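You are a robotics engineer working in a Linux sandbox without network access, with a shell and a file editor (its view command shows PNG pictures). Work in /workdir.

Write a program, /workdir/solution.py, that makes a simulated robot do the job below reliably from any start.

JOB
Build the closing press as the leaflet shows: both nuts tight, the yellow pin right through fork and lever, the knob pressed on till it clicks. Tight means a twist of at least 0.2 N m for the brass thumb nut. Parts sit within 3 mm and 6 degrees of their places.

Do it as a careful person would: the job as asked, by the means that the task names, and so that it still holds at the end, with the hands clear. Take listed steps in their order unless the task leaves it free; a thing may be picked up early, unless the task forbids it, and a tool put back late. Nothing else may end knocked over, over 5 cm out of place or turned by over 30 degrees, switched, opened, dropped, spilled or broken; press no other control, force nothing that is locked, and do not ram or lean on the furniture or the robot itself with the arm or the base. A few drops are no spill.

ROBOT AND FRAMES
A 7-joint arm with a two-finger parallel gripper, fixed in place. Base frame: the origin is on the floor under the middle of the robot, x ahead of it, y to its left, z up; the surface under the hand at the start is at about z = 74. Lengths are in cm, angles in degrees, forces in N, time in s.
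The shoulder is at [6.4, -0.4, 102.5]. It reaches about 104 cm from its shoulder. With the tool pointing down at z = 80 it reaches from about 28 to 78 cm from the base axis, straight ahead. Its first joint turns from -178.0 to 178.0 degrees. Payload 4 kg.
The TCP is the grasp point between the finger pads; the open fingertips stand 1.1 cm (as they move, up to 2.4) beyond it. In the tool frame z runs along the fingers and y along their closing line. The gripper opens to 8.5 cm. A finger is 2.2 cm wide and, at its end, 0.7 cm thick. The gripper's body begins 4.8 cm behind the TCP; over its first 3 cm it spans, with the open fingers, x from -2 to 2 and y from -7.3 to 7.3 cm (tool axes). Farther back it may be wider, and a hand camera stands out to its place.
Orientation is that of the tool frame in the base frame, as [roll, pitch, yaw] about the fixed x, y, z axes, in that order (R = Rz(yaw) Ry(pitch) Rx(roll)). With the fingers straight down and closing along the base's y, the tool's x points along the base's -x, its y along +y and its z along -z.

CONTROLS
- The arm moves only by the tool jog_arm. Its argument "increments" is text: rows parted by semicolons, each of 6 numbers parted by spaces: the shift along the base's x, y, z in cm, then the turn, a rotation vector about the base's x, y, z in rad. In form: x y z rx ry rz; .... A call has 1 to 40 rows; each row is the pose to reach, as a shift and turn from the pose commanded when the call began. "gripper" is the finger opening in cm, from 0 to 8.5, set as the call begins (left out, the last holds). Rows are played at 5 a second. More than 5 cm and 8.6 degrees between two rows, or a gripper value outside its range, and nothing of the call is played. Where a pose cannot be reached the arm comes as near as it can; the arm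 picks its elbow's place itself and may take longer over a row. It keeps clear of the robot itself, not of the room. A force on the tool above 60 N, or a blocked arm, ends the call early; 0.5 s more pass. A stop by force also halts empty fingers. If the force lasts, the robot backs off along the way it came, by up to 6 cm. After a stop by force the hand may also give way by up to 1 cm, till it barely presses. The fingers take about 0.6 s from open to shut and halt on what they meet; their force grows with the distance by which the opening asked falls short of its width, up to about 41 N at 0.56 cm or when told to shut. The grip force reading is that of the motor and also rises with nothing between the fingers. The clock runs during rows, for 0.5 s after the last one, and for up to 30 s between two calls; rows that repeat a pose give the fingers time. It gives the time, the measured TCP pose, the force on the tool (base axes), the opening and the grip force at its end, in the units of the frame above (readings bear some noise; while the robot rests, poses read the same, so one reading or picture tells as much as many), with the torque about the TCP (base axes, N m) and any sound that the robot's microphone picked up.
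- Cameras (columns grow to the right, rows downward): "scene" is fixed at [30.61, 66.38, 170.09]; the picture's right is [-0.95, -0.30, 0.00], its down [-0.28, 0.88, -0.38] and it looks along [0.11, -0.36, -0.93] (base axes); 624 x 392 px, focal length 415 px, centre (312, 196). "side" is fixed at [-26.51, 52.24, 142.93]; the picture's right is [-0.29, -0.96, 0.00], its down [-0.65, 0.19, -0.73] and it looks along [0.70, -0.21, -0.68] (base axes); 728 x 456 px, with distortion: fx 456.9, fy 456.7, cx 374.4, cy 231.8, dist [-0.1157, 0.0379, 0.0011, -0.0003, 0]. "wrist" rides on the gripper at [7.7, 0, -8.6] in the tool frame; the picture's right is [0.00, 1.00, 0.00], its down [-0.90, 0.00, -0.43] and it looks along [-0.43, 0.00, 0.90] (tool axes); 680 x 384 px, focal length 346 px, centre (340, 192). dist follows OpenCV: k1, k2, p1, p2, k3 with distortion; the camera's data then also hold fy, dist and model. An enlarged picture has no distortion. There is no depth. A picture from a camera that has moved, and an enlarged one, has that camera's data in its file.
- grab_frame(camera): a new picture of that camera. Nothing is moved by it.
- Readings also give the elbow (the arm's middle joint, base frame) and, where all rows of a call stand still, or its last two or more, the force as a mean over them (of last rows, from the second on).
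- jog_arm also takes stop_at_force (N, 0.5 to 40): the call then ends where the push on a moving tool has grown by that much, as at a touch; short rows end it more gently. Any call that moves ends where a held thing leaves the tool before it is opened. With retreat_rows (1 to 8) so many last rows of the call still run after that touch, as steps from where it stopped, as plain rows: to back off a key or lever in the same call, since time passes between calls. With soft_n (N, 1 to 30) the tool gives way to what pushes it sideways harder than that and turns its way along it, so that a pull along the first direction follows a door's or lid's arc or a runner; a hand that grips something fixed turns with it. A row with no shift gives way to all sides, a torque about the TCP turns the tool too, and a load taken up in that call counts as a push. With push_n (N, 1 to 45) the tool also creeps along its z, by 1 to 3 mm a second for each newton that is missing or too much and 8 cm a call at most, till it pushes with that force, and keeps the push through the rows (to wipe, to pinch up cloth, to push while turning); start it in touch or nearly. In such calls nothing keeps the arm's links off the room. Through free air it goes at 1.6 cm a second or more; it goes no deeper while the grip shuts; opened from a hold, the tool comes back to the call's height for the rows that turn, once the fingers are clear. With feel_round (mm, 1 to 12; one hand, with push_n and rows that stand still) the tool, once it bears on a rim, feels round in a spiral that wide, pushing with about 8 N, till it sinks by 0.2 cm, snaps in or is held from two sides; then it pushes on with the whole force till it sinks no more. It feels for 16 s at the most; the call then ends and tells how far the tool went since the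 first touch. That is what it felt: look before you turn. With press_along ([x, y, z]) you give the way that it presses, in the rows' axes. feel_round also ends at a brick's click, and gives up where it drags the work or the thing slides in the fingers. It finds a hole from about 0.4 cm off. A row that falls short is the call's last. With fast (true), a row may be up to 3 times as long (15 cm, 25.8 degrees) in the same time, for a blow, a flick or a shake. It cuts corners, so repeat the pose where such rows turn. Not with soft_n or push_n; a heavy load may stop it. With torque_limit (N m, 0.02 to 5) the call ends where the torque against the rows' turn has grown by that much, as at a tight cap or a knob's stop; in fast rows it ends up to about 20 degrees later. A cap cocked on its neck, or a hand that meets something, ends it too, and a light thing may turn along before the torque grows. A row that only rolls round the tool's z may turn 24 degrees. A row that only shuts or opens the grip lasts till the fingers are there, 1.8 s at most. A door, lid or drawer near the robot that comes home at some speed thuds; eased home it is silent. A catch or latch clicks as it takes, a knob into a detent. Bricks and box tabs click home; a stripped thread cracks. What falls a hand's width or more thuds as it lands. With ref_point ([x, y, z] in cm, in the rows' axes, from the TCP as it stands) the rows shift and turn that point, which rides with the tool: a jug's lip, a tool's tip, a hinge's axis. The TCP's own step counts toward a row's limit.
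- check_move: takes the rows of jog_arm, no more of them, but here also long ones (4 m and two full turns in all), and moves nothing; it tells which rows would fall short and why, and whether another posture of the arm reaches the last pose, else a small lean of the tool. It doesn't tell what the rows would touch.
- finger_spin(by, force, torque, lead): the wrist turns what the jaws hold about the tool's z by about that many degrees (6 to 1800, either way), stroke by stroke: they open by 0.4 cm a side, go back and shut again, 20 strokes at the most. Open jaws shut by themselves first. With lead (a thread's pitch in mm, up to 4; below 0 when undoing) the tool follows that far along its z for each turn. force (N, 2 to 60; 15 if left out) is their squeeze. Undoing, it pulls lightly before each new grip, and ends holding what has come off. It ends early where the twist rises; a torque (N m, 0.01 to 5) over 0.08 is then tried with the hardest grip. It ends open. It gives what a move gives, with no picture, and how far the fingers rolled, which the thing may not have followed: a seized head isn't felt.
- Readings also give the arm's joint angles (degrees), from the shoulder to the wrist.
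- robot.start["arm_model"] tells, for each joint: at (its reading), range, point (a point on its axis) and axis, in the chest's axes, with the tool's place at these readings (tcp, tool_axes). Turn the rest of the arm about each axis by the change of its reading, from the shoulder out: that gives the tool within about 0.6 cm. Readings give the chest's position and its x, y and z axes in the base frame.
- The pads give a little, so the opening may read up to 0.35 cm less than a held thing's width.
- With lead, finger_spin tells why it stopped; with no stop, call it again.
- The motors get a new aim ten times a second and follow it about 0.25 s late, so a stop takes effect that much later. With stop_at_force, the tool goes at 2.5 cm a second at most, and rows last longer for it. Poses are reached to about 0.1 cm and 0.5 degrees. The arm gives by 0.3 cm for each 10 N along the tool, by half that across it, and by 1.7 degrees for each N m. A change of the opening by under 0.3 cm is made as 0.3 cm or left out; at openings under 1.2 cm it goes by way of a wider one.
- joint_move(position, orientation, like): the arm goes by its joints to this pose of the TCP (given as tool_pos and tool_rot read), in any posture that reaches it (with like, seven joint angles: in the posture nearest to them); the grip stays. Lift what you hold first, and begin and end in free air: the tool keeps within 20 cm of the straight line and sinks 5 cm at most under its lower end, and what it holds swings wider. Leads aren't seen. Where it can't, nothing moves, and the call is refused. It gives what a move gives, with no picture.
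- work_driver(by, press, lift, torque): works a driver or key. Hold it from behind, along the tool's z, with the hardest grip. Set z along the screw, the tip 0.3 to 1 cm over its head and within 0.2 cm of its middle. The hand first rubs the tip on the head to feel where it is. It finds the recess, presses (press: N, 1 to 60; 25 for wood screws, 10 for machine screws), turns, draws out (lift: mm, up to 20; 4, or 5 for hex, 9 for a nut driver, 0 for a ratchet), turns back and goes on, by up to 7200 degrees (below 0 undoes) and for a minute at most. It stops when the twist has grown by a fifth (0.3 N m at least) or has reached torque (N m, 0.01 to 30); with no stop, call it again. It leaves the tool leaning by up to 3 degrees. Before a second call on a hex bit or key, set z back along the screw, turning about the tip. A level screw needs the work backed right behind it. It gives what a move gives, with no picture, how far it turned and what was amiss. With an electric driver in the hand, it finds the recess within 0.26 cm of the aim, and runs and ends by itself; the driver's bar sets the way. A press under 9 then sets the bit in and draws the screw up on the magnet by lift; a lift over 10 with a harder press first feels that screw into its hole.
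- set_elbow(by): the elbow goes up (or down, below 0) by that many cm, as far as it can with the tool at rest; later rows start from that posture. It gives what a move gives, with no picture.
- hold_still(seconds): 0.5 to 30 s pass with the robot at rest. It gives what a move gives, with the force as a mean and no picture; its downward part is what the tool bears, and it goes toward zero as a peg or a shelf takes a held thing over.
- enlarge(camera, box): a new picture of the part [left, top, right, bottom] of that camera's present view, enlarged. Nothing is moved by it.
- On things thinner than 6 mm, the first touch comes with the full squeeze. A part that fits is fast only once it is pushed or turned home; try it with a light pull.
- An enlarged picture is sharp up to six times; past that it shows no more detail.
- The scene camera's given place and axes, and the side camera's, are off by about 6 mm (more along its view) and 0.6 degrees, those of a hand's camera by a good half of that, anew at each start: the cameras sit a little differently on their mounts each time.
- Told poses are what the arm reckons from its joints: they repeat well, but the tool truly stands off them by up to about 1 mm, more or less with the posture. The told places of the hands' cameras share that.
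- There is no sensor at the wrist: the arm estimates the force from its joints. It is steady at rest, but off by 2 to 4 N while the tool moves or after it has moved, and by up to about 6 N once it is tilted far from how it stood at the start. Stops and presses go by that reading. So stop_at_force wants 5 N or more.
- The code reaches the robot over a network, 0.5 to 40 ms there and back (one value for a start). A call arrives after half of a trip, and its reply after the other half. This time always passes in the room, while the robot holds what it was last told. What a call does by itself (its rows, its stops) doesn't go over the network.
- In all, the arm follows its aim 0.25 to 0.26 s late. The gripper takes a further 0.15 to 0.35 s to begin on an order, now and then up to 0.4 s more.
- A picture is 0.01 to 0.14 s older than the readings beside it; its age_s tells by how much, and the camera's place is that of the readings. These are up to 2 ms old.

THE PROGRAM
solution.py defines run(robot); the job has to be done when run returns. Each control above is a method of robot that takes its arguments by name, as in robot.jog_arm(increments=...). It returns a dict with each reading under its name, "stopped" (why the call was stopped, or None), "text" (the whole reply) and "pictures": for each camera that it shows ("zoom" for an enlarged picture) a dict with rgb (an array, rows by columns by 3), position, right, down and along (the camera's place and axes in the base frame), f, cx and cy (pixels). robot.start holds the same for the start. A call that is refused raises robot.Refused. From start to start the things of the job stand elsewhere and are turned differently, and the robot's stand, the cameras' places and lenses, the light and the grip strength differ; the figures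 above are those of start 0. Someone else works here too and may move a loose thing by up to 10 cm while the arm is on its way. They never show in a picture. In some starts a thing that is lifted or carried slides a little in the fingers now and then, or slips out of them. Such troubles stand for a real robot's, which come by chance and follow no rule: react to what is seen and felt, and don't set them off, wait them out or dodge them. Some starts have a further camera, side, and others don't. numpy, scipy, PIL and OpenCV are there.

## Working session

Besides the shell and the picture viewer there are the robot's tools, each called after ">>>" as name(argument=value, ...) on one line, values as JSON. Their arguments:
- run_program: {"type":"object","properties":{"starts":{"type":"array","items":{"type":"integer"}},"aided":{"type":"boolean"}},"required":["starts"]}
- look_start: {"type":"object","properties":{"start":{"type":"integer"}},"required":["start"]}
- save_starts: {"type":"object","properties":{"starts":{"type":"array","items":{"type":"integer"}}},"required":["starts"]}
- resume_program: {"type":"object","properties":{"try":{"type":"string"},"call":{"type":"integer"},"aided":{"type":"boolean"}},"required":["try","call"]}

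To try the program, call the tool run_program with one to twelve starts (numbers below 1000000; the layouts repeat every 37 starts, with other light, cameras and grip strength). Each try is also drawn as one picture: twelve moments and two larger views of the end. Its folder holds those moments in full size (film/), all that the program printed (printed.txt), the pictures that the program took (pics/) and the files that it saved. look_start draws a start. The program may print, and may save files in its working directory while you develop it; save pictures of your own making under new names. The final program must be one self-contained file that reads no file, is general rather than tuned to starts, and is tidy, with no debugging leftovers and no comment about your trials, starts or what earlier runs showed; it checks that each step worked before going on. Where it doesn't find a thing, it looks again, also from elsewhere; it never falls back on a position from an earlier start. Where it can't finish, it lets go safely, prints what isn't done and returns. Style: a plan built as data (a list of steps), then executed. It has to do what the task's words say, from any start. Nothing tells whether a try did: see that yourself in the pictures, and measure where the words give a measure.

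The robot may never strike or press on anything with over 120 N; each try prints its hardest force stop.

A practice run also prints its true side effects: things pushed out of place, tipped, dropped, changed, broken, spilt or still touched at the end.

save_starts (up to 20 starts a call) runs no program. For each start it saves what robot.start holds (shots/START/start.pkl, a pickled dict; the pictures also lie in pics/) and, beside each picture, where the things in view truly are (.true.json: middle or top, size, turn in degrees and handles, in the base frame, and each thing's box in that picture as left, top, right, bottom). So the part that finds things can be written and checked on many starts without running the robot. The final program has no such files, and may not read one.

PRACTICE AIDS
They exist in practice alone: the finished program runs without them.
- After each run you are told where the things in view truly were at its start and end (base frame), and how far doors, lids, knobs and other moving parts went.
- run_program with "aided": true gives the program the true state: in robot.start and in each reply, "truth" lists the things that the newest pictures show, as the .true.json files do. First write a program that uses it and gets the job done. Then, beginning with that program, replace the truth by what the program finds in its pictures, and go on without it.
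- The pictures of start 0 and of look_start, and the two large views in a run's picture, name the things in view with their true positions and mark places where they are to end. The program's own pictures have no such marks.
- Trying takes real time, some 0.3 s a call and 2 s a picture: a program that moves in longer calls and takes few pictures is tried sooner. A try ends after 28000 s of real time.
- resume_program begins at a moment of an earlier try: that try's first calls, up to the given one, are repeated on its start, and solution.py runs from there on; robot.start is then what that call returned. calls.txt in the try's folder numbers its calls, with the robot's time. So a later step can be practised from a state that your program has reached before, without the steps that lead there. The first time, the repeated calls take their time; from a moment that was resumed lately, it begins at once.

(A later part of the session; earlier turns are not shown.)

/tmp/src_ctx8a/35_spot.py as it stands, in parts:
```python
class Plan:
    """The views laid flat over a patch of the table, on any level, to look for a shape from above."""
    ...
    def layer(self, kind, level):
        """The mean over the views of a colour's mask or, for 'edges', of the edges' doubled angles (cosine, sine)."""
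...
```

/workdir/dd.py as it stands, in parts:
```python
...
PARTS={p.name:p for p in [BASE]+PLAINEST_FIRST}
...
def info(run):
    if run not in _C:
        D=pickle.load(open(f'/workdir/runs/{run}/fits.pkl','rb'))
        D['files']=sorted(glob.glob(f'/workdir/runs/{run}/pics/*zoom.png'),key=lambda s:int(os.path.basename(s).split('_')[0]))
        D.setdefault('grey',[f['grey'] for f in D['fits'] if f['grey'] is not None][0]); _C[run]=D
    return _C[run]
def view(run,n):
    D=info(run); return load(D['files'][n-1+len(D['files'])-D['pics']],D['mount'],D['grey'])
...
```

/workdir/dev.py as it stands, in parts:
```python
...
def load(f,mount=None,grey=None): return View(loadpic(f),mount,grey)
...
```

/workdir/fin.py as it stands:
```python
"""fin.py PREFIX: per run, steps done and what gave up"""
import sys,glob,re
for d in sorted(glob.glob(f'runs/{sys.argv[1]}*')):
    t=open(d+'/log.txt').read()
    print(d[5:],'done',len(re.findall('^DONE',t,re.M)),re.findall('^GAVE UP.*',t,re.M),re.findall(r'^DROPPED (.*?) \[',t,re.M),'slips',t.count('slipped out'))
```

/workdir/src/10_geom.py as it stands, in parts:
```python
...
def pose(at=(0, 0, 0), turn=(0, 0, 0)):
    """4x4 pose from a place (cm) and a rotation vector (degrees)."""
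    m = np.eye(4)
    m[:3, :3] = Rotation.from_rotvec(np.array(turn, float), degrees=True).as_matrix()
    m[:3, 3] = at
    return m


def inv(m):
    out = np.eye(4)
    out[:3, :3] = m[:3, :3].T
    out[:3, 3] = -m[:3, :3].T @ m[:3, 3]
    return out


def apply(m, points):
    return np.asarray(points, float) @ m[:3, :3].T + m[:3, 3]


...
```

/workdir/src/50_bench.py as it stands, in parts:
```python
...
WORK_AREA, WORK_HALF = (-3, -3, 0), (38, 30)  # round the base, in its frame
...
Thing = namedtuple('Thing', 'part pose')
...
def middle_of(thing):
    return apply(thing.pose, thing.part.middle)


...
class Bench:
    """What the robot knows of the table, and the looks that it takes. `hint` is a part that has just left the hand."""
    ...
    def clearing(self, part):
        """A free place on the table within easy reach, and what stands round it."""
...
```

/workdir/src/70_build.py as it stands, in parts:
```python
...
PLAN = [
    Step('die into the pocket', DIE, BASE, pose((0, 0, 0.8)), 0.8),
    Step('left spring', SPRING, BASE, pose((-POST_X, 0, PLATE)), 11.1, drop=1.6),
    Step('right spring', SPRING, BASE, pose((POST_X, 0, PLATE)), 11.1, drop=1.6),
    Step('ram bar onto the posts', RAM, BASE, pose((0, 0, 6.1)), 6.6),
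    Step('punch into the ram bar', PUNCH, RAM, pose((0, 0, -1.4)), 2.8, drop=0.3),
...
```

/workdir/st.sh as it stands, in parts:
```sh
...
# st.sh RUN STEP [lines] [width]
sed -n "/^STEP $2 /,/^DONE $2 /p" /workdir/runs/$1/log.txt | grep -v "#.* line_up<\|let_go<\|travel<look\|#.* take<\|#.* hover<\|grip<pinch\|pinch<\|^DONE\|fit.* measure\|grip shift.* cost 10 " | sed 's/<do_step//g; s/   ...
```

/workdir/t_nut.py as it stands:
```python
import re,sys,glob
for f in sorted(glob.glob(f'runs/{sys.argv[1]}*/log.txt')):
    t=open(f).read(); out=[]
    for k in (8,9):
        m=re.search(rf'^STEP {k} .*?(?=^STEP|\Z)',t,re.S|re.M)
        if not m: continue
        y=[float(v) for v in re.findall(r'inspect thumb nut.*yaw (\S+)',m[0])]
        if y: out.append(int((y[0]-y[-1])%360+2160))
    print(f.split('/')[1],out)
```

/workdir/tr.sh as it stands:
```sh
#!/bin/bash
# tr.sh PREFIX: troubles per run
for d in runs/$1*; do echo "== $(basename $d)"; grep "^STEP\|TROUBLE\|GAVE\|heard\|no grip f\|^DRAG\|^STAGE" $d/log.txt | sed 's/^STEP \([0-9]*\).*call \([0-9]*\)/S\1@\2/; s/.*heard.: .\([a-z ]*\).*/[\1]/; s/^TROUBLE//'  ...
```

>>> run_program(starts=[37,41,59,62,64,63,49,65,66,71,72], aided=true)

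```text
start 37: the program ran to its end; ended at 1647 s after 681 calls; force stops 0; side effects: none; picture: runs/039_start37/film.png
truly, at the start (base frame, cm): brass die middle [33.8, 35.0, 75.1], turned 61.0 degrees; ram bar middle [28.3, 57.6, 74.7], turned -45.0 degrees; black punch middle [47.1, 48.0, 75.9], turned 39.0 degrees; blue bridge middle [61.9, 23.3, 76.5], turned 46.0 degrees; push rod middle [44.5, 20.4, 75.9], turned 92.0 degrees; steel lever middle [10.0, 35.3, 75.4], turned -135.0 degrees; yellow pivot pin middle [44.8, 29.5, 74.6], turned 29.0 degrees; return spring middle [45.9, 42.5, 76.2], turned -8.0 degrees; red spacer middle [18.9, 41.8, 75.0], turned -44.0 degrees; return spring middle [52.6, 42.4, 76.2], turned 40.0 degrees; red spacer middle [10.0, 42.8, 75.0], turned 32.0 degrees; black ball knob middle [29.6, 27.4, 75.3], turned -114.0 degrees; brass thumb nut middle [15.8, 51.8, 74.7], turned 32.0 degrees; brass thumb nut middle [28.6, 39.2, 74.7], turned 34.0 degrees; pin rack middle [54.1, 29.4, 75.1], turned -45.0 degrees
truly, at the end (base frame, cm): brass die middle [39.2, 40.0, 75.9], turned 135.0 degrees; ram bar middle [39.2, 40.0, 80.8], turned -45.0 degrees; black punch middle [39.3, 40.0, 80.6], turned 37.0 degrees; blue bridge middle [40.5, 41.2, 86.1], turned -45.0 degrees; push rod middle [39.2, 40.0, 84.4], turned 75.0 degrees; steel lever middle [38.4, 39.1, 87.7], turned -44.0 degrees; yellow pivot pin middle [42.6, 42.3, 87.4], turned -45.0 degrees; return spring middle [43.1, 36.0, 77.8], turned -56.0 degrees; red spacer middle [43.1, 36.0, 82.5], turned -64.0 degrees; return spring middle [35.4, 43.9, 77.8], turned 55.0 degrees; red spacer middle [35.3, 43.8, 82.5], turned -13.0 degrees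; black ball knob middle [34.5, 35.1, 88.9], turned -67.0 degrees; brass thumb nut middle [43.1, 36.1, 85.7], turned -32.0 degrees; brass thumb nut middle [35.3, 43.9, 85.7], turned -25.0 degrees; pin rack middle [54.1, 29.4, 75.1], turned -45.0 degrees; leaflet middle [61.9, 58.5, 87.3], turned -35.0 degrees
real 912 cpu 133 pics 221

start 41: the program ran to its end; ended at 1298 s after 548 calls; force stops 0; side effects: none; picture: runs/039_start41/film.png
truly, at the start (base frame, cm): brass die middle [28.1, 33.2, 75.1], turned -52.0 degrees; ram bar middle [9.2, 55.8, 74.7], turned -51.0 degrees; black punch middle [42.1, 39.0, 75.9], turned -119.0 degrees; blue bridge middle [35.2, 20.5, 76.5], turned 180.0 degrees; push rod middle [43.8, 42.5, 75.9], turned 91.0 degrees; steel lever middle [17.3, 32.8, 75.4], turned 10.0 degrees; yellow pivot pin middle [54.8, 42.7, 74.6], turned 6.0 degrees; return spring middle [23.0, 58.3, 76.2], turned 23.0 degrees; red spacer middle [22.0, 64.8, 75.0], turned 108.0 degrees; return spring middle [16.7, 57.5, 76.2], turned 83.0 degrees; red spacer middle [42.2, 52.7, 75.0], turned -122.0 degrees; black ball knob middle [22.2, 40.2, 75.3], turned 159.0 degrees; brass thumb nut middle [15.1, 46.7, 74.7], turned -87.0 degrees; brass thumb nut middle [33.4, 56.2, 74.7], turned 113.0 degrees; red catch cup middle [-1.1, 62.6, 76.4], turned -45.0 degrees; white thumb nut middle [-10.3, 64.7, 74.7], turned -45.0 degrees
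truly, at the end (base frame, cm): brass die middle [32.2, 47.1, 75.9], turned -45.0 degrees; ram bar middle [32.2, 47.0, 80.8], turned -45.0 degrees; black punch middle [32.2, 47.0, 80.6], turned -180.0 degrees; blue bridge middle [33.4, 48.3, 86.1], turned -45.0 degrees; push rod middle [32.2, 47.1, 84.4], turned 106.0 degrees; steel lever middle [31.3, 46.2, 87.7], turned -45.0 degrees; yellow pivot pin middle [35.5, 49.3, 87.4], turned -45.0 degrees; return spring middle [28.3, 50.9, 77.8], turned 6.0 degrees; red spacer middle [36.0, 43.1, 82.5], turned 79.0 degrees; return spring middle [36.1, 43.2, 77.8], turned 75.0 degrees; red spacer middle [28.3, 50.9, 82.5], turned -106.0 degrees; black ball knob middle [27.3, 42.3, 88.9], turned -157.0 degrees; brass thumb nut middle [36.1, 43.1, 85.7], turned -142.0 degrees; brass thumb nut middle [28.3, 50.9, 85.7], turned 87.0 degrees; pin rack middle [47.0, 36.4, 75.1], turned -45.0 degrees; leaflet middle [50.8, 67.6, 87.3], turned -46.0 degrees
real 754 cpu 69 pics 166

start 59: the program ran to its end; ended at 1293 s after 531 calls; force stops 0; side effects: none; picture: runs/039_start59/film.png
truly, at the start (base frame, cm): brass die middle [38.4, 25.4, 75.1], turned -132.0 degrees; ram bar middle [30.1, 47.6, 74.7], turned -47.0 degrees; black punch middle [55.8, 49.9, 75.9], turned 39.0 degrees; blue bridge middle [47.5, 32.3, 76.5], turned 158.0 degrees; push rod middle [48.2, 60.3, 75.9], turned 108.0 degrees; steel lever middle [24.4, 39.5, 75.4], turned -39.0 degrees; yellow pivot pin middle [74.2, 36.3, 74.6], turned 27.0 degrees; return spring middle [49.2, 51.9, 76.2], turned -180.0 degrees; red spacer middle [60.1, 42.1, 75.0], turned 39.0 degrees; return spring middle [40.1, 42.4, 76.2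], turned -124.0 degrees; red spacer middle [25.1, 57.4, 75.0], turned 27.0 degrees; black ball knob middle [32.6, 30.1, 75.3], turned 60.0 degrees; brass thumb nut middle [36.8, 50.6, 74.7], turned 166.0 degrees; brass thumb nut middle [33.3, 63.2, 74.7], turned -18.0 degrees; pin rack middle [64.7, 32.9, 75.1], turned -45.0 degrees
truly, at the end (base frame, cm): brass die middle [49.8, 43.5, 75.9], turned 135.0 degrees; ram bar middle [49.9, 43.5, 80.8], turned 135.0 degrees; black punch middle [49.9, 43.5, 80.6], turned 37.0 degrees; blue bridge middle [51.1, 44.8, 86.1], turned -45.0 degrees; push rod middle [49.8, 43.6, 84.4], turned 78.0 degrees; steel lever middle [48.9, 42.7, 87.7], turned -46.0 degrees; yellow pivot pin middle [53.2, 45.8, 87.4], turned -46.0 degrees; return spring middle [53.7, 39.6, 77.8], turned 132.0 degrees; red spacer middle [45.9, 47.4, 82.5], turned 50.0 degrees; return spring middle [46.0, 47.4, 77.8], turned -161.0 degrees; red spacer middle [53.7, 39.6, 82.5], turned -48.0 degrees; black ball knob middle [44.8, 38.9, 88.9], turned 58.0 degrees; brass thumb nut middle [53.7, 39.6, 85.7], turned 147.0 degrees; brass thumb nut middle [45.9, 47.4, 85.7], turned 41.0 degrees; pin rack middle [64.7, 32.9, 75.1], turned -45.0 degrees
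real 758 cpu 78 pics 165

start 62: the program ran to its end; ended at 1688 s after 757 calls; force stops 0; side effects: none; picture: runs/039_start62/film.png
truly, at the start (base frame, cm): brass die middle [53.9, 20.5, 75.1], turned -61.0 degrees; ram bar middle [10.3, 50.6, 74.7], turned -142.0 degrees; black punch middle [29.4, 49.6, 75.9], turned -49.0 degrees; blue bridge middle [38.8, 16.1, 76.5], turned -102.0 degrees; push rod middle [31.1, 30.3, 75.9], turned 2.0 degrees; steel lever middle [20.7, 36.0, 75.4], turned 1.0 degrees; yellow pivot pin middle [63.9, 35.3, 74.6], turned 137.0 degrees; return spring middle [33.7, 61.4, 76.2], turned 40.0 degrees; red spacer middle [8.9, 39.5, 75.0], turned 33.0 degrees; return spring middle [44.7, 49.5, 76.2], turned -156.0 degrees; red spacer middle [48.2, 44.8, 75.0], turned 8.0 degrees; black ball knob middle [25.2, 22.2, 75.3], turned 24.0 degrees; brass thumb nut middle [24.2, 54.8, 74.7], turned 142.0 degrees; brass thumb nut middle [39.7, 53.0, 74.7], turned -108.0 degrees
truly, at the end (base frame, cm): brass die middle [39.2, 40.0, 75.9], turned 135.0 degrees; ram bar middle [39.3, 39.9, 80.8], turned -45.0 degrees; black punch middle [39.3, 40.0, 80.6], turned -96.0 degrees; blue bridge middle [40.5, 41.1, 86.1], turned -45.0 degrees; push rod middle [39.3, 39.9, 84.4], turned -85.0 degrees; steel lever middle [38.4, 39.0, 87.7], turned -45.0 degrees; yellow pivot pin middle [42.6, 42.2, 87.4], turned -45.0 degrees; return spring middle [43.1, 36.0, 77.8], turned 21.0 degrees; red spacer middle [43.1, 36.0, 82.5], turned -61.0 degrees; return spring middle [35.4, 43.8, 77.8], turned -146.0 degrees; red spacer middle [35.4, 43.8, 82.5], turned 7.0 degrees; black ball knob middle [34.4, 35.1,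 88.9], turned 23.0 degrees; brass thumb nut middle [35.4, 43.8, 85.7], turned 75.0 degrees; brass thumb nut middle [43.1, 36.1, 85.7], turned -166.0 degrees; pin rack middle [54.1, 29.3, 75.1], turned -45.0 degrees; leaflet middle [58.6, 59.3, 87.3], turned -44.0 degrees
real 908 cpu 127 pics 252

start 64: the program ran to its end; ended at 1326 s after 537 calls; force stops 0; side effects: none; picture: runs/039_start64/film.png
truly, at the start (base frame, cm): brass die middle [29.1, 26.2, 75.1], turned -112.0 degrees; ram bar middle [41.2, 36.3, 74.7], turned -90.0 degrees; black punch middle [41.4, -6.9, 75.9], turned 146.0 degrees; blue bridge middle [37.5, 7.9, 76.5], turned 13.0 degrees; push rod middle [45.0, -0.1, 75.9], turned 90.0 degrees; steel lever middle [31.2, 34.0, 75.4], turned -113.0 degrees; yellow pivot pin middle [59.7, 3.5, 74.6], turned -180.0 degrees; return spring middle [51.0, 3.4, 76.2], turned -114.0 degrees; red spacer middle [47.4, 28.2, 75.0], turned 6.0 degrees; return spring middle [60.0, 20.1, 76.2], turned 57.0 degrees; red spacer middle [36.5, 27.1, 75.0], turned 72.0 degrees; black ball knob middle [36.2, 19.4, 75.3], turned 52.0 degrees; brass thumb nut middle [57.3, 40.3, 74.7], turned 31.0 degrees; brass thumb nut middle [42.9, 18.5, 74.7], turned 177.0 degrees; pin rack middle [54.0, -2.5, 75.1], turned -90.0 degrees
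truly, at the end (base frame, cm): brass die middle [51.0, 15.5, 75.9], turned -90.0 degrees; ram bar middle [51.0, 15.5, 80.8], turned -90.0 degrees; black punch middle [51.0, 15.5, 80.6], turned 162.0 degrees; blue bridge middle [52.7, 15.5, 86.1], turned -90.0 degrees; push rod middle [51.0, 15.6, 84.4], turned 90.0 degrees; steel lever middle [49.7, 15.5, 87.7], turned -90.0 degrees; yellow pivot pin middle [55.0, 14.8, 87.4], turned -90.0 degrees; return spring middle [51.0, 10.0, 77.8], turned -154.0 degrees; red spacer middle [51.0, 10.0, 82.5], turned -72.0 degrees; return spring middle [51.0, 21.0, 77.8], turned 73.0 degrees; red spacer middle [51.0, 21.0, 82.5], turned 69.0 degrees; black ball knob middle [44.2, 15.5, 88.9], turned 23.0 degrees; brass thumb nut middle [51.0, 21.0, 85.7], turned 115.0 degrees; brass thumb nut middle [51.0, 10.0, 85.7], turned 4.0 degrees; pin rack middle [54.0, -2.5, 75.1], turned -90.0 degrees; leaflet middle [78.7, 14.6, 87.3], turned -79.0 degrees
real 746 cpu 60 pics 165

start 63: the program ran to its end; ended at 1579 s after 671 calls; force stops 0; side effects: none; picture: runs/039_start63/film.png
truly, at the start (base frame, cm): brass die middle [34.0, 39.6, 75.1], turned 24.0 degrees; ram bar middle [27.5, 48.8, 74.7], turned -41.0 degrees; black punch middle [48.1, 34.3, 75.9], turned -125.0 degrees; blue bridge middle [44.2, 20.7, 76.5], turned 141.0 degrees; push rod middle [48.0, 56.6, 75.9], turned 29.0 degrees; steel lever middle [16.3, 47.4, 75.4], turned -101.0 degrees; yellow pivot pin middle [73.9, 44.5, 74.6], turned -133.0 degrees; return spring middle [28.7, 67.3, 76.2], turned 107.0 degrees; red spacer middle [32.2, 55.7, 75.0], turned -161.0 degrees; return spring middle [41.3, 36.8, 76.2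], turned -44.0 degrees; red spacer middle [43.2, 60.0, 75.0], turned -5.0 degrees; black ball knob middle [33.7, 28.8, 75.3], turned 82.0 degrees; brass thumb nut middle [17.2, 58.3, 74.7], turned -34.0 degrees; brass thumb nut middle [25.8, 58.4, 74.7], turned 56.0 degrees; pin rack middle [57.6, 40.0, 75.1], turned -45.0 degrees
truly, at the end (base frame, cm): brass die middle [42.7, 50.6, 75.9], turned 135.0 degrees; ram bar middle [42.7, 50.6, 80.8], turned -45.0 degrees; black punch middle [42.7, 50.6, 80.6], turned -124.0 degrees; blue bridge middle [44.0, 51.8, 86.1], turned -45.0 degrees; push rod middle [42.8, 50.6, 84.4], turned -1.0 degrees; steel lever middle [41.9, 49.6, 87.7], turned -45.0 degrees; yellow pivot pin middle [46.2, 52.8, 87.4], turned -46.0 degrees; return spring middle [46.7, 46.7, 77.8], turned 63.0 degrees; red spacer middle [38.9, 54.5, 82.5], turned -132.0 degrees; return spring middle [38.9, 54.5, 77.8], turned 78.0 degrees; red spacer middle [46.6, 46.7, 82.5], turned -5.0 degrees; black ball knob middle [38.0, 45.7, 89.0], turned 83.0 degrees; brass thumb nut middle [46.7, 46.7, 85.7], turned -105.0 degrees; brass thumb nut middle [38.9, 54.5, 85.7], turned -14.0 degrees; pin rack middle [57.6, 40.0, 75.1], turned -45.0 degrees
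real 885 cpu 149 pics 218

start 49: the program ran to its end; ended at 1316 s after 543 calls; force stops 0; side effects: none; picture: runs/039_start49/film.png
truly, at the start (base frame, cm): brass die middle [39.4, 30.2, 75.1], turned -13.0 degrees; ram bar middle [28.4, 45.0, 74.7], turned -49.0 degrees; black punch middle [23.2, 31.3, 75.9], turned -137.0 degrees; blue bridge middle [49.0, 18.5, 76.5], turned 106.0 degrees; push rod middle [56.2, 47.8, 75.9], turned 119.0 degrees; steel lever middle [18.0, 43.5, 75.4], turned -161.0 degrees; yellow pivot pin middle [60.1, 41.2, 74.6], turned 86.0 degrees; return spring middle [28.6, 54.4, 76.2], turned 29.0 degrees; red spacer middle [33.5, 20.3, 75.0], turned 114.0 degrees; return spring middle [34.8, 49.0, 76.2], turned -157.0 degrees; red spacer middle [34.1, 62.6, 75.0], turned -157.0 degrees; black ball knob middle [27.2, 35.5, 75.3], turned 51.0 degrees; brass thumb nut middle [21.9, 53.9, 74.7], turned -10.0 degrees; brass thumb nut middle [40.8, 55.9, 74.7], turned -79.0 degrees
truly, at the end (base frame, cm): brass die middle [46.3, 40.0, 75.9], turned -45.0 degrees; ram bar middle [46.3, 40.0, 80.8], turned 135.0 degrees; black punch middle [46.3, 40.0, 80.6], turned -150.0 degrees; blue bridge middle [47.5, 41.2, 86.1], turned -45.0 degrees; push rod middle [46.3, 40.0, 84.4], turned 90.0 degrees; steel lever middle [45.4, 39.1, 87.7], turned -45.0 degrees; yellow pivot pin middle [49.6, 42.3, 87.4], turned -45.0 degrees; return spring middle [50.2, 36.1, 77.8], turned 23.0 degrees; red spacer middle [50.2, 36.1, 82.5], turned 129.0 degrees; return spring middle [42.4, 43.9, 77.8], turned -164.0 degrees; red spacer middle [42.4, 43.9, 82.5], turned 127.0 degrees; black ball knob middle [41.4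, 35.1, 88.9], turned 37.0 degrees; brass thumb nut middle [50.2, 36.1, 85.7], turned -64.0 degrees; brass thumb nut middle [42.4, 43.9, 85.7], turned -133.0 degrees; pin rack middle [61.2, 29.4, 75.1], turned -45.0 degrees; leaflet middle [65.6, 61.8, 87.3], turned -39.0 degrees
real 761 cpu 84 pics 172

start 65: the program ran to its end; ended at 1408 s after 582 calls; force stops 0; side effects: none; picture: runs/039_start65/film.png
truly, at the start (base frame, cm): brass die middle [66.6, 32.5, 75.1], turned -146.0 degrees; ram bar middle [42.7, 61.2, 74.7], turned 138.0 degrees; black punch middle [59.1, 37.9, 75.9], turned -101.0 degrees; blue bridge middle [45.3, 25.6, 76.5], turned -44.0 degrees; push rod middle [36.6, 36.8, 75.9], turned -13.0 degrees; steel lever middle [27.3, 39.3, 75.4], turned -38.0 degrees; yellow pivot pin middle [51.1, 35.1, 74.6], turned 86.0 degrees; return spring middle [38.0, 57.9, 76.2], turned 105.0 degrees; red spacer middle [20.6, 39.0, 75.0], turned 41.0 degrees; return spring middle [45.9, 38.7, 76.2], turned -141.0 degrees; red spacer middle [24.6, 55.6, 75.0], turned -155.0 degrees; black ball knob middle [35.0, 31.0, 75.3], turned -94.0 degrees; brass thumb nut middle [33.9, 62.6, 74.7], turned 83.0 degrees; brass thumb nut middle [33.7, 49.4, 74.7], turned -50.0 degrees; red catch cup middle [13.1, 62.6, 76.4], turned -45.0 degrees; grey outlet spout middle [21.0, 70.2, 78.3], turned -45.0 degrees
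truly, at the end (base frame, cm): brass die middle [46.3, 47.1, 75.9], turned -45.0 degrees; ram bar middle [46.3, 47.1, 80.8], turned 135.0 degrees; black punch middle [46.3, 47.1, 80.6], turned -84.0 degrees; blue bridge middle [47.5, 48.3, 86.1], turned -45.0 degrees; push rod middle [46.3, 47.1, 84.4], turned -12.0 degrees; steel lever middle [45.4, 46.2, 87.7], turned -45.0 degrees; yellow pivot pin middle [49.7, 49.4, 87.4], turned -45.0 degrees; return spring middle [50.2, 43.2, 77.8], turned 56.0 degrees; red spacer middle [50.1, 43.1, 82.5], turned 11.0 degrees; return spring middle [42.4, 50.9, 77.8], turned -149.0 degrees; red spacer middle [42.4, 51.0, 82.5], turned 175.0 degrees; black ball knob middle [41.5, 42.2, 89.0], turned -96.0 degrees; brass thumb nut middle [50.2, 43.2, 85.7], turned 31.0 degrees; brass thumb nut middle [42.4, 50.9, 85.7], turned -143.0 degrees; pin rack middle [61.2, 36.4, 75.1], turned -45.0 degrees; leaflet middle [61.8, 64.2, 87.3], turned -40.0 degrees
real 809 cpu 87 pics 187

start 66: the program ran to its end; ended at 1299 s after 525 calls; force stops 0; side effects: none; picture: runs/039_start66/film.png
truly, at the start (base frame, cm): brass die middle [42.1, 29.2, 75.1], turned 113.0 degrees; ram bar middle [18.7, 50.5, 74.7], turned -48.0 degrees; black punch middle [53.3, 34.0, 75.9], turned 24.0 degrees; blue bridge middle [34.0, 39.2, 76.5], turned -53.0 degrees; push rod middle [30.2, 63.0, 75.9], turned -117.0 degrees; steel lever middle [14.9, 45.6, 75.4], turned -135.0 degrees; yellow pivot pin middle [49.8, 49.3, 74.6], turned 4.0 degrees; return spring middle [12.7, 58.6, 76.2], turned -19.0 degrees; red spacer middle [24.6, 75.1, 75.0], turned 20.0 degrees; return spring middle [39.8, 58.2, 76.2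], turned 172.0 degrees; red spacer middle [8.5, 44.6, 75.0], turned -107.0 degrees; black ball knob middle [21.4, 34.8, 75.3], turned 116.0 degrees; brass thumb nut middle [4.3, 59.9, 74.7], turned -155.0 degrees; brass thumb nut middle [26.7, 50.3, 74.7], turned -18.0 degrees
truly, at the end (base frame, cm): brass die middle [35.7, 50.6, 75.9], turned 135.0 degrees; ram bar middle [35.7, 50.6, 80.8], turned -45.0 degrees; black punch middle [35.6, 50.6, 80.6], turned 38.0 degrees; blue bridge middle [36.9, 51.8, 86.1], turned -45.0 degrees; push rod middle [35.7, 50.6, 84.4], turned -131.0 degrees; steel lever middle [34.9, 49.6, 87.7], turned -44.0 degrees; yellow pivot pin middle [39.1, 52.9, 87.4], turned -45.0 degrees; return spring middle [39.6, 46.6, 77.8], turned -56.0 degrees; red spacer middle [31.8, 54.5, 82.5], turned 31.0 degrees; return spring middle [31.8, 54.4, 77.8], turned 168.0 degrees; red spacer middle [39.5, 46.7, 82.5], turned -152.0 degrees; black ball knob middle [31.1, 45.6, 89.0], turned 104.0 degrees; brass thumb nut middle [39.6, 46.7, 85.7], turned 154.0 degrees; brass thumb nut middle [31.8, 54.5, 85.7], turned -44.0 degrees; pin rack middle [50.5, 40.0, 75.1], turned -45.0 degrees; leaflet middle [54.2, 65.4, 87.3], turned -45.0 degrees
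real 759 cpu 62 pics 165

start 71: the program ran to its end; ended at 1343 s after 567 calls; force stops 0; side effects: none; picture: runs/039_start71/film.png
truly, at the start (base frame, cm): brass die middle [36.1, 28.0, 75.1], turned 162.0 degrees; ram bar middle [47.4, 23.5, 74.7], turned 173.0 degrees; black punch middle [45.3, -24.9, 75.9], turned 79.0 degrees; blue bridge middle [30.5, -15.8, 76.5], turned 106.0 degrees; push rod middle [39.9, -11.5, 75.9], turned -163.0 degrees; steel lever middle [29.6, 15.4, 75.4], turned 6.0 degrees; yellow pivot pin middle [57.6, -10.2, 74.6], turned 179.0 degrees; return spring middle [58.1, 12.7, 76.2], turned -14.0 degrees; red spacer middle [61.9, -1.5, 75.0], turned -153.0 degrees; return spring middle [52.0, 11.5, 76.2], turned -27.0 degrees; red spacer middle [59.5, 20.4, 75.0], turned 142.0 degrees; black ball knob middle [33.9, -4.2, 75.3], turned -72.0 degrees; brass thumb nut middle [39.1, 3.0, 74.7], turned 91.0 degrees; brass thumb nut middle [41.5, -4.1, 74.7], turned 165.0 degrees; red catch cup middle [38.5, 35.0, 76.4], turned -90.0 degrees; grey outlet spout middle [49.5, 34.8, 78.3], turned -90.0 degrees
truly, at the end (base frame, cm): brass die middle [51.0, 0.5, 75.9], turned -90.0 degrees; ram bar middle [51.0, 0.5, 80.8], turned -90.0 degrees; black punch middle [51.0, 0.5, 80.6], turned 109.0 degrees; blue bridge middle [52.7, 0.5, 86.1], turned -90.0 degrees; push rod middle [51.0, 0.5, 84.4], turned -148.0 degrees; steel lever middle [49.7, 0.6, 87.7], turned -90.0 degrees; yellow pivot pin middle [55.0, -0.3, 87.4], turned -90.0 degrees; return spring middle [51.0, 6.0, 77.8], turned -18.0 degrees; red spacer middle [50.9, -5.0, 82.5], turned -152.0 degrees; return spring middle [51.0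, -5.0, 77.8], turned 51.0 degrees; red spacer middle [51.0, 6.0, 82.5], turned 127.0 degrees; black ball knob middle [44.2, 0.6, 89.0], turned -59.0 degrees; brass thumb nut middle [51.0, 6.0, 85.7], turned 7.0 degrees; brass thumb nut middle [51.0, -5.0, 85.7], turned 173.0 degrees; pin rack middle [54.0, -17.5, 75.1], turned -90.0 degrees; leaflet middle [79.7, 0.6, 87.3], turned -86.0 degrees
real 752 cpu 63 pics 178

start 72: the program ran to its end; ended at 1499 s after 632 calls; force stops 0; side effects: none; picture: runs/039_start72/film.png
truly, at the start (base frame, cm): brass die middle [36.2, 54.0, 75.1], turned -171.0 degrees; ram bar middle [28.2, 30.1, 74.7], turned 42.0 degrees; black punch middle [48.4, 38.4, 75.9], turned 115.0 degrees; blue bridge middle [35.4, 19.7, 76.5], turned -40.0 degrees; push rod middle [44.2, 22.2, 75.9], turned 152.0 degrees; steel lever middle [18.3, 44.5, 75.4], turned 62.0 degrees; yellow pivot pin middle [43.8, 49.6, 74.6], turned -126.0 degrees; return spring middle [8.8, 53.5, 76.2], turned 121.0 degrees; red spacer middle [25.9, 70.6, 75.0], turned -44.0 degrees; return spring middle [27.2, 54.7, 76.2], turned 19.0 degrees; red spacer middle [14.7, 39.2, 75.0], turned -23.0 degrees; black ball knob middle [19.0, 53.3, 75.3], turned 166.0 degrees; brass thumb nut middle [27.7, 62.5, 74.7], turned 145.0 degrees; brass thumb nut middle [29.3, 40.1, 74.7], turned 36.0 degrees; pin rack middle [50.5, 32.9, 75.1], turned -45.0 degrees
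truly, at the end (base frame, cm): brass die middle [35.6, 43.5, 75.9], turned -45.0 degrees; ram bar middle [35.7, 43.5, 80.8], turned 135.0 degrees; black punch middle [35.7, 43.5, 80.6], turned 116.0 degrees; blue bridge middle [37.0, 44.7, 86.1], turned -45.0 degrees; push rod middle [35.7, 43.5, 84.4], turned 167.0 degrees; steel lever middle [34.8, 42.6, 87.7], turned -45.0 degrees; yellow pivot pin middle [39.1, 45.8, 87.4], turned -46.0 degrees; return spring middle [31.8, 47.4, 77.8], turned 81.0 degrees; red spacer middle [31.8, 47.4, 82.5], turned -30.0 degrees; return spring middle [39.6, 39.6, 77.8], turned -8.0 degrees; red spacer middle [39.6, 39.6, 82.5], turned -60.0 degrees; black ball knob middle [30.9, 38.7, 89.0], turned 137.0 degrees; brass thumb nut middle [31.8, 47.4, 85.7], turned 163.0 degrees; brass thumb nut middle [39.6, 39.6, 85.7], turned 8.0 degrees; pin rack middle [50.5, 32.9, 75.1], turned -45.0 degrees; leaflet middle [56.4, 63.6, 87.3], turned -60.0 degrees
real 854 cpu 122 pics 204
```

```bash
cd /workdir; cp -r src /tmp/src_ctx8b; python3 fin.py 039; ./tr.sh 039 330 | grep -v '^$' | paste - - | cut -c8-; python3 t_nut.py 039
```

```text
039_start37 done 14 [] [] slips 2
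039_start41 done 14 [] [] slips 0
039_start49 done 14 [] [] slips 1
039_start59 done 14 [] [] slips 1
039_start62 done 14 [] [] slips 2
039_start63 done 14 [] [] slips 2
039_start64 done 14 [] [] slips 1
039_start65 done 14 [] [] slips 0
039_start66 done 14 [] [] slips 0
039_start71 done 14 [] [] slips 0
039_start72 done 14 [] [] slips 3
start37	 S8@289; the thumb nut is no longer where it was; S10@424; [thud]; the part slipped out of the fingers; no grip fetch push rod; STAGE push rod [-21. -14.25 0. ]; S11@518; the part slipped out of the fingers; S12@562; no grip fetch pin; STAGE pin [-24.5 -17.75 0. ]; S13@645; [snap];
start41	 S3@136; the ram bar is no longer where it was; S13@505; [snap];
start49	 S9@322; the thumb nut is no longer where it was; S12@449; the part slipped out of the fingers; S13@508; [snap];
start59	 S11@407; [thud]; the part slipped out of the fingers; S13@495; [snap];
start62	 S3@126; no grip fetch ram bar; STAGE ram bar [ 0.5 -13.5 0. ]; the fingers missed the ram bar x2; no grip fetch ram bar; STAGE ram bar [-23. -10. 0.]; S6@326; [thud]; the part slipped out of the fingers; S10@521; no grip fetch push rod; STAGE push rod [-24.5 -17.75 0. ]; [thud]; the part slipped out of the fingers; no grip fetc
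start63	 STAGE push rod [-27.5 -20. 0. ]; S0@88; [thud]; the part slipped out of the fingers; S1@136; STAGE spring [ 6. -13.5 0. ]; S12@577; the part slipped out of the fingers; S13@632; [snap];
start64	 S8@266; the part slipped out of the fingers; S13@498; [snap];
start65	 S0@44; no grip fetch die; STAGE die [-25.25 -18.25 0. ]; S8@308; the thumb nut is no longer where it was; S12@493; the fingers met something on the way to the pin; S13@542; [snap];
start66	 S5@180; the spacer is no longer where it was; S13@486; [snap];
start71	 S0@46; no grip fetch die; STAGE die [-13.25 -11.75 0. ]; S13@522; [snap];
start72	 S0@40; the part slipped out of the fingers; S1@91; [thud]; the part slipped out of the fingers; S6@250; the spacer is no longer where it was; S8@321; the part slipped out of the fingers; S12@513; no grip fetch pin; STAGE pin [-24.5 -18. 0. ]; S13@593; [snap];
039_start37 [2195, 2199]
039_start41 [2200, 2200]
039_start49 [2196, 2198]
039_start59 [2194, 2196]
039_start62 [2199, 2203]
039_start63 [2201, 2201]
039_start64 [2222, 2199]
039_start65 [2198, 2197]
039_start66 [2197, 2197]
039_start71 [2198, 2201]
039_start72 [2393, 2198]
```

```bash
cd /workdir; sed -n '/^STEP 3 /,/^DONE 3 /p' runs/039_start62/log.txt | grep -v "host_in\|travel<look\|let_go\|grip shift\|line_up\|inspect" | sed 's/  */ /g; s/ q3=.*q7=[-0-9]*//; s/<shift<fetch.*do / /; s/ cpu.*//' | cut -c1-165 | head -44
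```

```text
STEP 3 ram bar onto the posts call 126
 fit37 measure ram bar score 0.81 n991 d[-0.01 -0. 0.04] r[ 0. 0. -0.] truth-fit [-0.06 -0.07 -0.03] tilt 0 yaw -142.0
 fit38 measure ram bar score 0.86 n998 d[ 0.02 -0.03 0.1 ] r[-4.4 -3.4 0. ] truth-fit [-0.09 -0.04 -0.09] tilt 0 yaw -142.0
 no grip fetch ram bar
STAGE ram bar [ 0.5 -13.5 0. ]
 clearing grip ('cost 150', array([-49., -34., -29.]), array([-101., -44., 8.]), 'tilt', 0, 0)
 fit39 hover ram bar score 0.93 n339 d[-0.15 -0.03 -0. ] r[0. 0. 0.1] truth-fit [ 0.09 -0.03 -0.03] tilt 0 yaw -142.0
 fit40 hover ram bar score 0.94 n339 d[-0.18 -0.06 0.06] r[0. 0. 0.1] truth-fit [ 0.12 -0.01 -0.09] tilt 0 yaw -142.0
 #161 t315 hover<pinch<take p[7.77, 48.7, 79.47] F[-0.9, 0.7, 0.1] w4.05 
 #162 t317 pinch<take<shift {'stop_at_force': 7} p[7.79, 48.76, 76.33] F[0.3, 0.4, 0.8] w4.05 
 #163 t319 grip<pinch<take<shift {'gripper': 0.0} p[7.76, 48.76, 76.41] F[-0.6, 1.2, 5.0] w2.99 
 #164 t320 take<shift<fetch p[7.84, 48.68, 77.82] F[-1.0, 0.5, 0.4] w2.99 
 fit41 check_hold ram bar score 0.96 n295 d[-0.06 -0.02 -0.01] r[-0.2 -0.1 0.1] inhand err [0.07 0.11 0.19] at [1.05 0.1 3.48] tilt 0
 fit42 check_hold ram bar score 0.96 n294 d[-0.03 -0.02 -0.05] r[-0.3 -0.4 0. ] inhand err [0.04 0.11 0.22] at [1.05 0.1 3.48] tilt 0
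 fit43 check_hold ram bar score 0.31 n296 d[ 0. 0. -0.] r[ 0. 0. -0.] inhand err [ 0.34 0.02 -0.24] at [1.33 0.01 3.05] tilt 15
 fit44 check_hold ram bar score 0.96 n277 d[-0.03 -0. -0.17] r[ 0.4 12.7 -0.2] inhand err [0. 0.04 0.19] at [1.33 0.01 3.05] tilt 15
 #168 t327 set_down<shift<fetch p[28.25, 31.78, 77.14] F[-1.2, -0.5, 8.6] w2.99 
 #169 t328 set_down<shift<fetch {'stop_at_force': 7} p[28.21, 31.8, 77.16] F[-1.1, 0.2, 1.2] w2.99 stopped in row 4: touch 
 fit45 measure ram bar score 0.48 n839 d[-0.41 -0.43 -0.09] r[0. 0. 0.8] truth-fit [ 0.45 -0.22 0.73] tilt 28 yaw 136.0
 fit46 measure ram bar score 0.49 n836 d[-0.42 -0.43 -0.15] r[ 1. -0.9 0.8] truth-fit [ 0.46 -0.23 0.8 ] tilt 28 yaw 136.0
 fit47 measure ram bar score 0.60 n829 d[-0. -0. -0.05] r[0. 0. 0.] truth-fit [0.11 0.12 0.78] tilt 28 yaw 136.0
 fit48 measure ram bar score 0.59 n895 d[ 0. 0.01 -0.05] r[ 1.3 -1.1 -0. ] truth-fit [0.1 0.11 0.77] tilt 28 yaw 136.0
 grip fetch ram bar cost 92 pick [ 82. -10. 1.] place [ 82. -10. 1.] r 38.107 11823
 fit49 hover ram bar score 0.47 n472 d[-0.08 -0.17 0. ] r[0. 0. 0.] truth-fit [0.19 0.28 0.78] tilt 28 yaw 136.0
 fit50 hover ram bar score 0.50 n468 d[ 0.09 -0.33 0. ] r[0. 0. 0.1] truth-fit [0.03 0.45 0.77] tilt 28 yaw 136.0
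 #182 t351 hover<pinch<take p[28.28, 30.73, 79.43] F[-1.5, 0.1, 2.0] w3.94 
 #183 t353 pinch<take<fetch {'stop_at_force': 7} p[28.27, 30.69, 76.56] F[-0.2, -1.3, -0.9] w3.94 
 #184 t355 grip<pinch<take<fetch {'gripper': 0.0} p[28.28, 30.69, 76.54] F[-0.9, -0.2, -2.1] w3.26 
 #185 t356 grip<pinch<take<fetch {'gripper': 4.0} p[28.28, 30.69, 76.54] F[-0.9, -0.2, -2.2] w4.01 
TROUBLE the fingers missed the ram bar
 fit51 measure ram bar score 0.73 n920 d[-0.15 -0.22 0.08] r[0. 0. 0.7] truth-fit [0.16 0.13 0.6 ] tilt 21 yaw 136.0
 fit52 measure ram bar score 0.80 n850 d[-0.09 -0.16 0.29] r[ 6.4 -6.3 0.7] truth-fit [0.11 0.08 0.38] tilt 21 yaw 136.0
 fit53 measure ram bar score 0.74 n921 d[0.01 0. 0.02] r[0. 0. 0.] truth-fit [0.15 0.13 0.49] tilt 21 yaw 136.0
 fit54 measure ram bar score 0.80 n849 d[0.05 0.06 0.15] r[ 6.7 -6.5 0. ] truth-fit [0.1 0.07 0.36] tilt 21 yaw 136.0
 grip fetch ram bar cost 98 pick [-97. -10. 1.] place [87. 10. -0.] r 37.816 11935
 fit55 hover ram bar score 0.75 n355 d[-0.02 -0.09 0. ] r[ 0. 0. -0.2] truth-fit [0.18 0.23 0.6 ] tilt 21 yaw 136.0
 fit56 hover ram bar score 0.76 n353 d[ 0.02 -0.12 -0.08] r[ 0. 0. -0.] truth-fit [0.15 0.26 0.68] tilt 21 yaw 136.0
 #196 t374 hover<pinch<take p[28.19, 30.6, 79.53] F[0.1, -0.4, -0.3] w3.94 
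 #197 t376 pinch<take<fetch {'stop_at_force': 7} p[28.19, 30.52, 76.51] F[-0.5, -0.6, 0.6] w3.94 
 #198 t378 grip<pinch<take<fetch {'gripper': 0.0} p[28.21, 30.54, 76.52] F[-1.0, -0.7, 0.6] w3.23 
 #199 t379 grip<pinch<take<fetch {'gripper': 4.0} p[28.2, 30.54, 76.52] F[-1.1, -0.1, 0.2] w4.08 
TROUBLE the fingers missed the ram bar
 fit57 measure ram bar score 0.93 n915 d[0.12 0.07 0.12] r[ 0. 0. -0.2] truth-fit [-0.06 -0.04 -0.02] tilt 0 yaw 136.0
 fit58 measure ram bar score 0.93 n913 d[0.13 0.08 0.2 ] r[-1.1 0.6 -0.2] truth-fit [-0.06 -0.05 -0.09] tilt 0 yaw 136.0
```

```bash
cd /workdir; sed -n '/^STEP 8 /,/^DONE 8 /p' runs/039_start72/log.txt | grep "finger_spin\|TROUBLE\|left the\|^left\|verdict" | sed 's/  */ /g; s/ q3=.*q7=[-0-9]*//; s/screw_tight<do//; s/the twist at the wrist rose to the torque asked for/TWIST/; s/; the commanded.*one//' | cut -c1-170; echo; sed -n '/^STEP 12 /,/^DONE 12 /p' runs/039_start65/log.txt | grep -v "host_in\|travel<look\|let_go\|line_up\|inspect" | sed 's/  */ /g; s/ q3=.*q7=[-0-9]*//; s/ cpu.*//' | cut -c1-150 | head -20
```

```text
 #335 t628 travel<line_up<insert p[27.74, 62.36, 86.46] F[0.4, -0.5, -0.3] w0.0 stopped in row 4: the held thing left the tool {'stops so far': 1}
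TROUBLE the part slipped out of the fingers
left 0.704
left 0.599
 #373 t743 finger_spin  {'by': 800, 'lead': 1.25, 'torque': 0.3} p[31.78, 47.33, 88.17] F[0.7, -2.0, 0.6] w4.0 {'stops so far': 1, 'fingers rolled': 800.0, 'strokes': 5}
 #376 t802 finger_spin  {'by': 800, 'lead': 1.25, 'torque': 0.3} p[31.77, 47.29, 87.89] F[0.6, -0.3, 0.0] w4.0 {'stops so far': 1, 'fingers rolled': 800.0, 'strokes': 5}
 #379 t866 finger_spin  {'by': 800, 'lead': 1.25, 'torque': 0.3} p[31.79, 47.32, 87.53] F[0.5, -0.8, 0.6] w3.96 TWIST {'stops so far': 1, 'fingers rolled': 619.0, 'stroke
 #394 t902 finger_spin  {'by': 800, 'lead': 1.25, 'torque': 0.3} p[31.82, 47.34, 87.83] F[1.0, -1.9, 1.3] w4.0 TWIST {'stops so far': 1, 'fingers rolled': 2.0, 'strokes':
verdict True [ 0.04 0.03 -0.04] 0.631

STEP 12 pin through fork and lever call 493
 fit171 measure pin score 0.76 n336 d[ 0.03 0.01 -0.01] r[-0. 0. 0.9] truth-fit [-0.12 -0.03 -0.04] tilt 7 yaw 86.0
 fit172 measure pin score 0.76 n341 d[ 0.04 -0.01 -0. ] r[-2.7 -0.6 1.5] truth-fit [-0.13 -0.01 -0.06] tilt 7 yaw 86.0
 fit173 measure pin score 0.76 n335 d[ 0.01 0. -0.01] r[0. 0. 0.6] truth-fit [-0.08 -0.04 0.01] tilt 7 yaw 86.0
 fit174 measure pin score 0.76 n341 d[ 0.06 -0.02 0.05] r[-2.7 -0.8 2.5] truth-fit [-0.13 -0.01 -0.05] tilt 7 yaw 86.0
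 grip fetch pin cost 96 pick [-128. 8. -6.] place [88. -3. 0.] r 58.4 18443
 fit175 hover pin score 0.74 n418 d[-0.04 -0.01 0. ] r[-0. -0. -2.4] truth-fit [-0.08 -0.02 -0.04] tilt 7 yaw 86.0
 fit176 hover pin score 0.87 n417 d[-0.09 -0.03 0.02] r[-0. 0. -5.] truth-fit [-0.03 -0. -0.07] tilt 7 yaw 86.0
 #504 t1264 hover<pinch<take p[51.35, 36.96, 79.96] F[0.4, 1.4, -1.1] w2.42 
 #505 t1266 pinch<take<fetch {'stop_at_force': 7} p[51.25, 36.99, 76.71] F[2.0, 0.1, 3.1] w2.42 stopped in row 7: touch 
TROUBLE the fingers met something on the way to the pin
 fit177 measure pin score 0.75 n335 d[-0.02 0.02 -0.01] r[ 0. 0. -0.6] truth-fit [-0.1 -0.05 -0.03] tilt 7 yaw 86.0
 fit178 measure pin score 0.75 n338 d[-0. 0. 0.01] r[-1.8 -0.1 0.1] truth-fit [-0.12 -0.03 -0.06] tilt 7 yaw 86.0
 fit179 measure pin score 0.74 n335 d[ 0.02 -0. -0. ] r[ 0. -0. 0.8] truth-fit [-0.09 -0.06 -0. ] tilt 7 yaw 86.0
 fit180 measure pin score 0.75 n334 d[ 0.01 0.01 -0.03] r[ 1.2 -0.2 0.5] truth-fit [-0.08 -0.07 0.02] tilt 7 yaw 86.0
 grip fetch pin cost 107 pick [ 51. 16. -13.] place [-92. -13. 0.] r 58.245 18440
 fit181 hover pin score 0.59 n396 d[-0.05 -0.09 0. ] r[-0. -0. -1.3] truth-fit [-0.06 0.03 -0.03] tilt 7 yaw 86.0
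 fit182 hover pin score 0.88 n396 d[-0.12 -0.09 -0. ] r[-0. 0. -4.4] truth-fit [ 0.01 0.04 -0.03] tilt 7 yaw 86.0
 #515 t1290 hover<pinch<take p[51.2, 36.68, 79.85] F[-1.3, 2.1, 1.9] w2.42 
 #516 t1292 pinch<take<fetch {'stop_at_force': 7} p[51.21, 36.68, 76.68] F[1.3, 1.0, 1.6] w2.42 
```

```bash
cd /workdir; cat t_nut.py; cat > t_cl.py <<'E'
"""t_cl.py RUN STEP: offline clearing() on the first scan of that step"""
from dd import *
run,step=sys.argv[1],int(sys.argv[2]); part=PLAN[step].part
t=open(f'runs/{run}/log.txt').read(); m=re.search(rf'^STEP {step} .*?^STAGE',t,re.S|re.M)[0]
D=info(run); n=D['fits'][int(re.findall(r' fit(\d+) measure',m)[-1])]['pics'][-1]
V=[view(run,n+1+k) for k in range(12)]
d=pickle.load(open(f'runs/{run}/state_{step}.pkl','rb')); th=lambda L:[Thing(PARTS[n],p) for n,p in L]
b=Bench(None); b.frame=d['frame']; b.built=th(d['built']); b.loose=th(d['loose']); b.scan=lambda:V
place,there=b.clearing(part); p=apply(inv(b.frame),place[:3,3]); print(p)
plan=Plan(V,b.frame@pose(WORK_AREA),WORK_HALF,0.25); im=cv2.cvtColor((255*plan.layer('mat',0)[0]).clip(0,255).astype(np.uint8),cv2.COLOR_GRAY2BGR)
im=cv2.resize(im,None,fx=2,fy=2); px=lambda w:tuple(int(v) for v in apply(inv(plan.corner),w)[:2]*8)
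for o in b.loose: cv2.circle(im,px(middle_of(o)),3,(0,0,255),-1)
cv2.circle(im,px(place[:3,3]),56,(0,200,0),2); cv2.imwrite('v/a.png',im[::-1])
E
python3 t_cl.py 039_start62 3
```

```text
import re,sys,glob
for f in sorted(glob.glob(f'runs/{sys.argv[1]}*/log.txt')):
    t=open(f).read(); out=[]
    for k in (8,9):
        m=re.search(rf'^STEP {k} .*?(?=^STEP|\Z)',t,re.S|re.M)
        if not m: continue
        y=[float(v) for v in re.findall(r'inspect thumb nut.*yaw (\S+)',m[0])]
        if y: out.append(int((y[0]-y[-1])%360+2160))
    print(f.split('/')[1],out)
[  0.5 -13.5   0. ]
```

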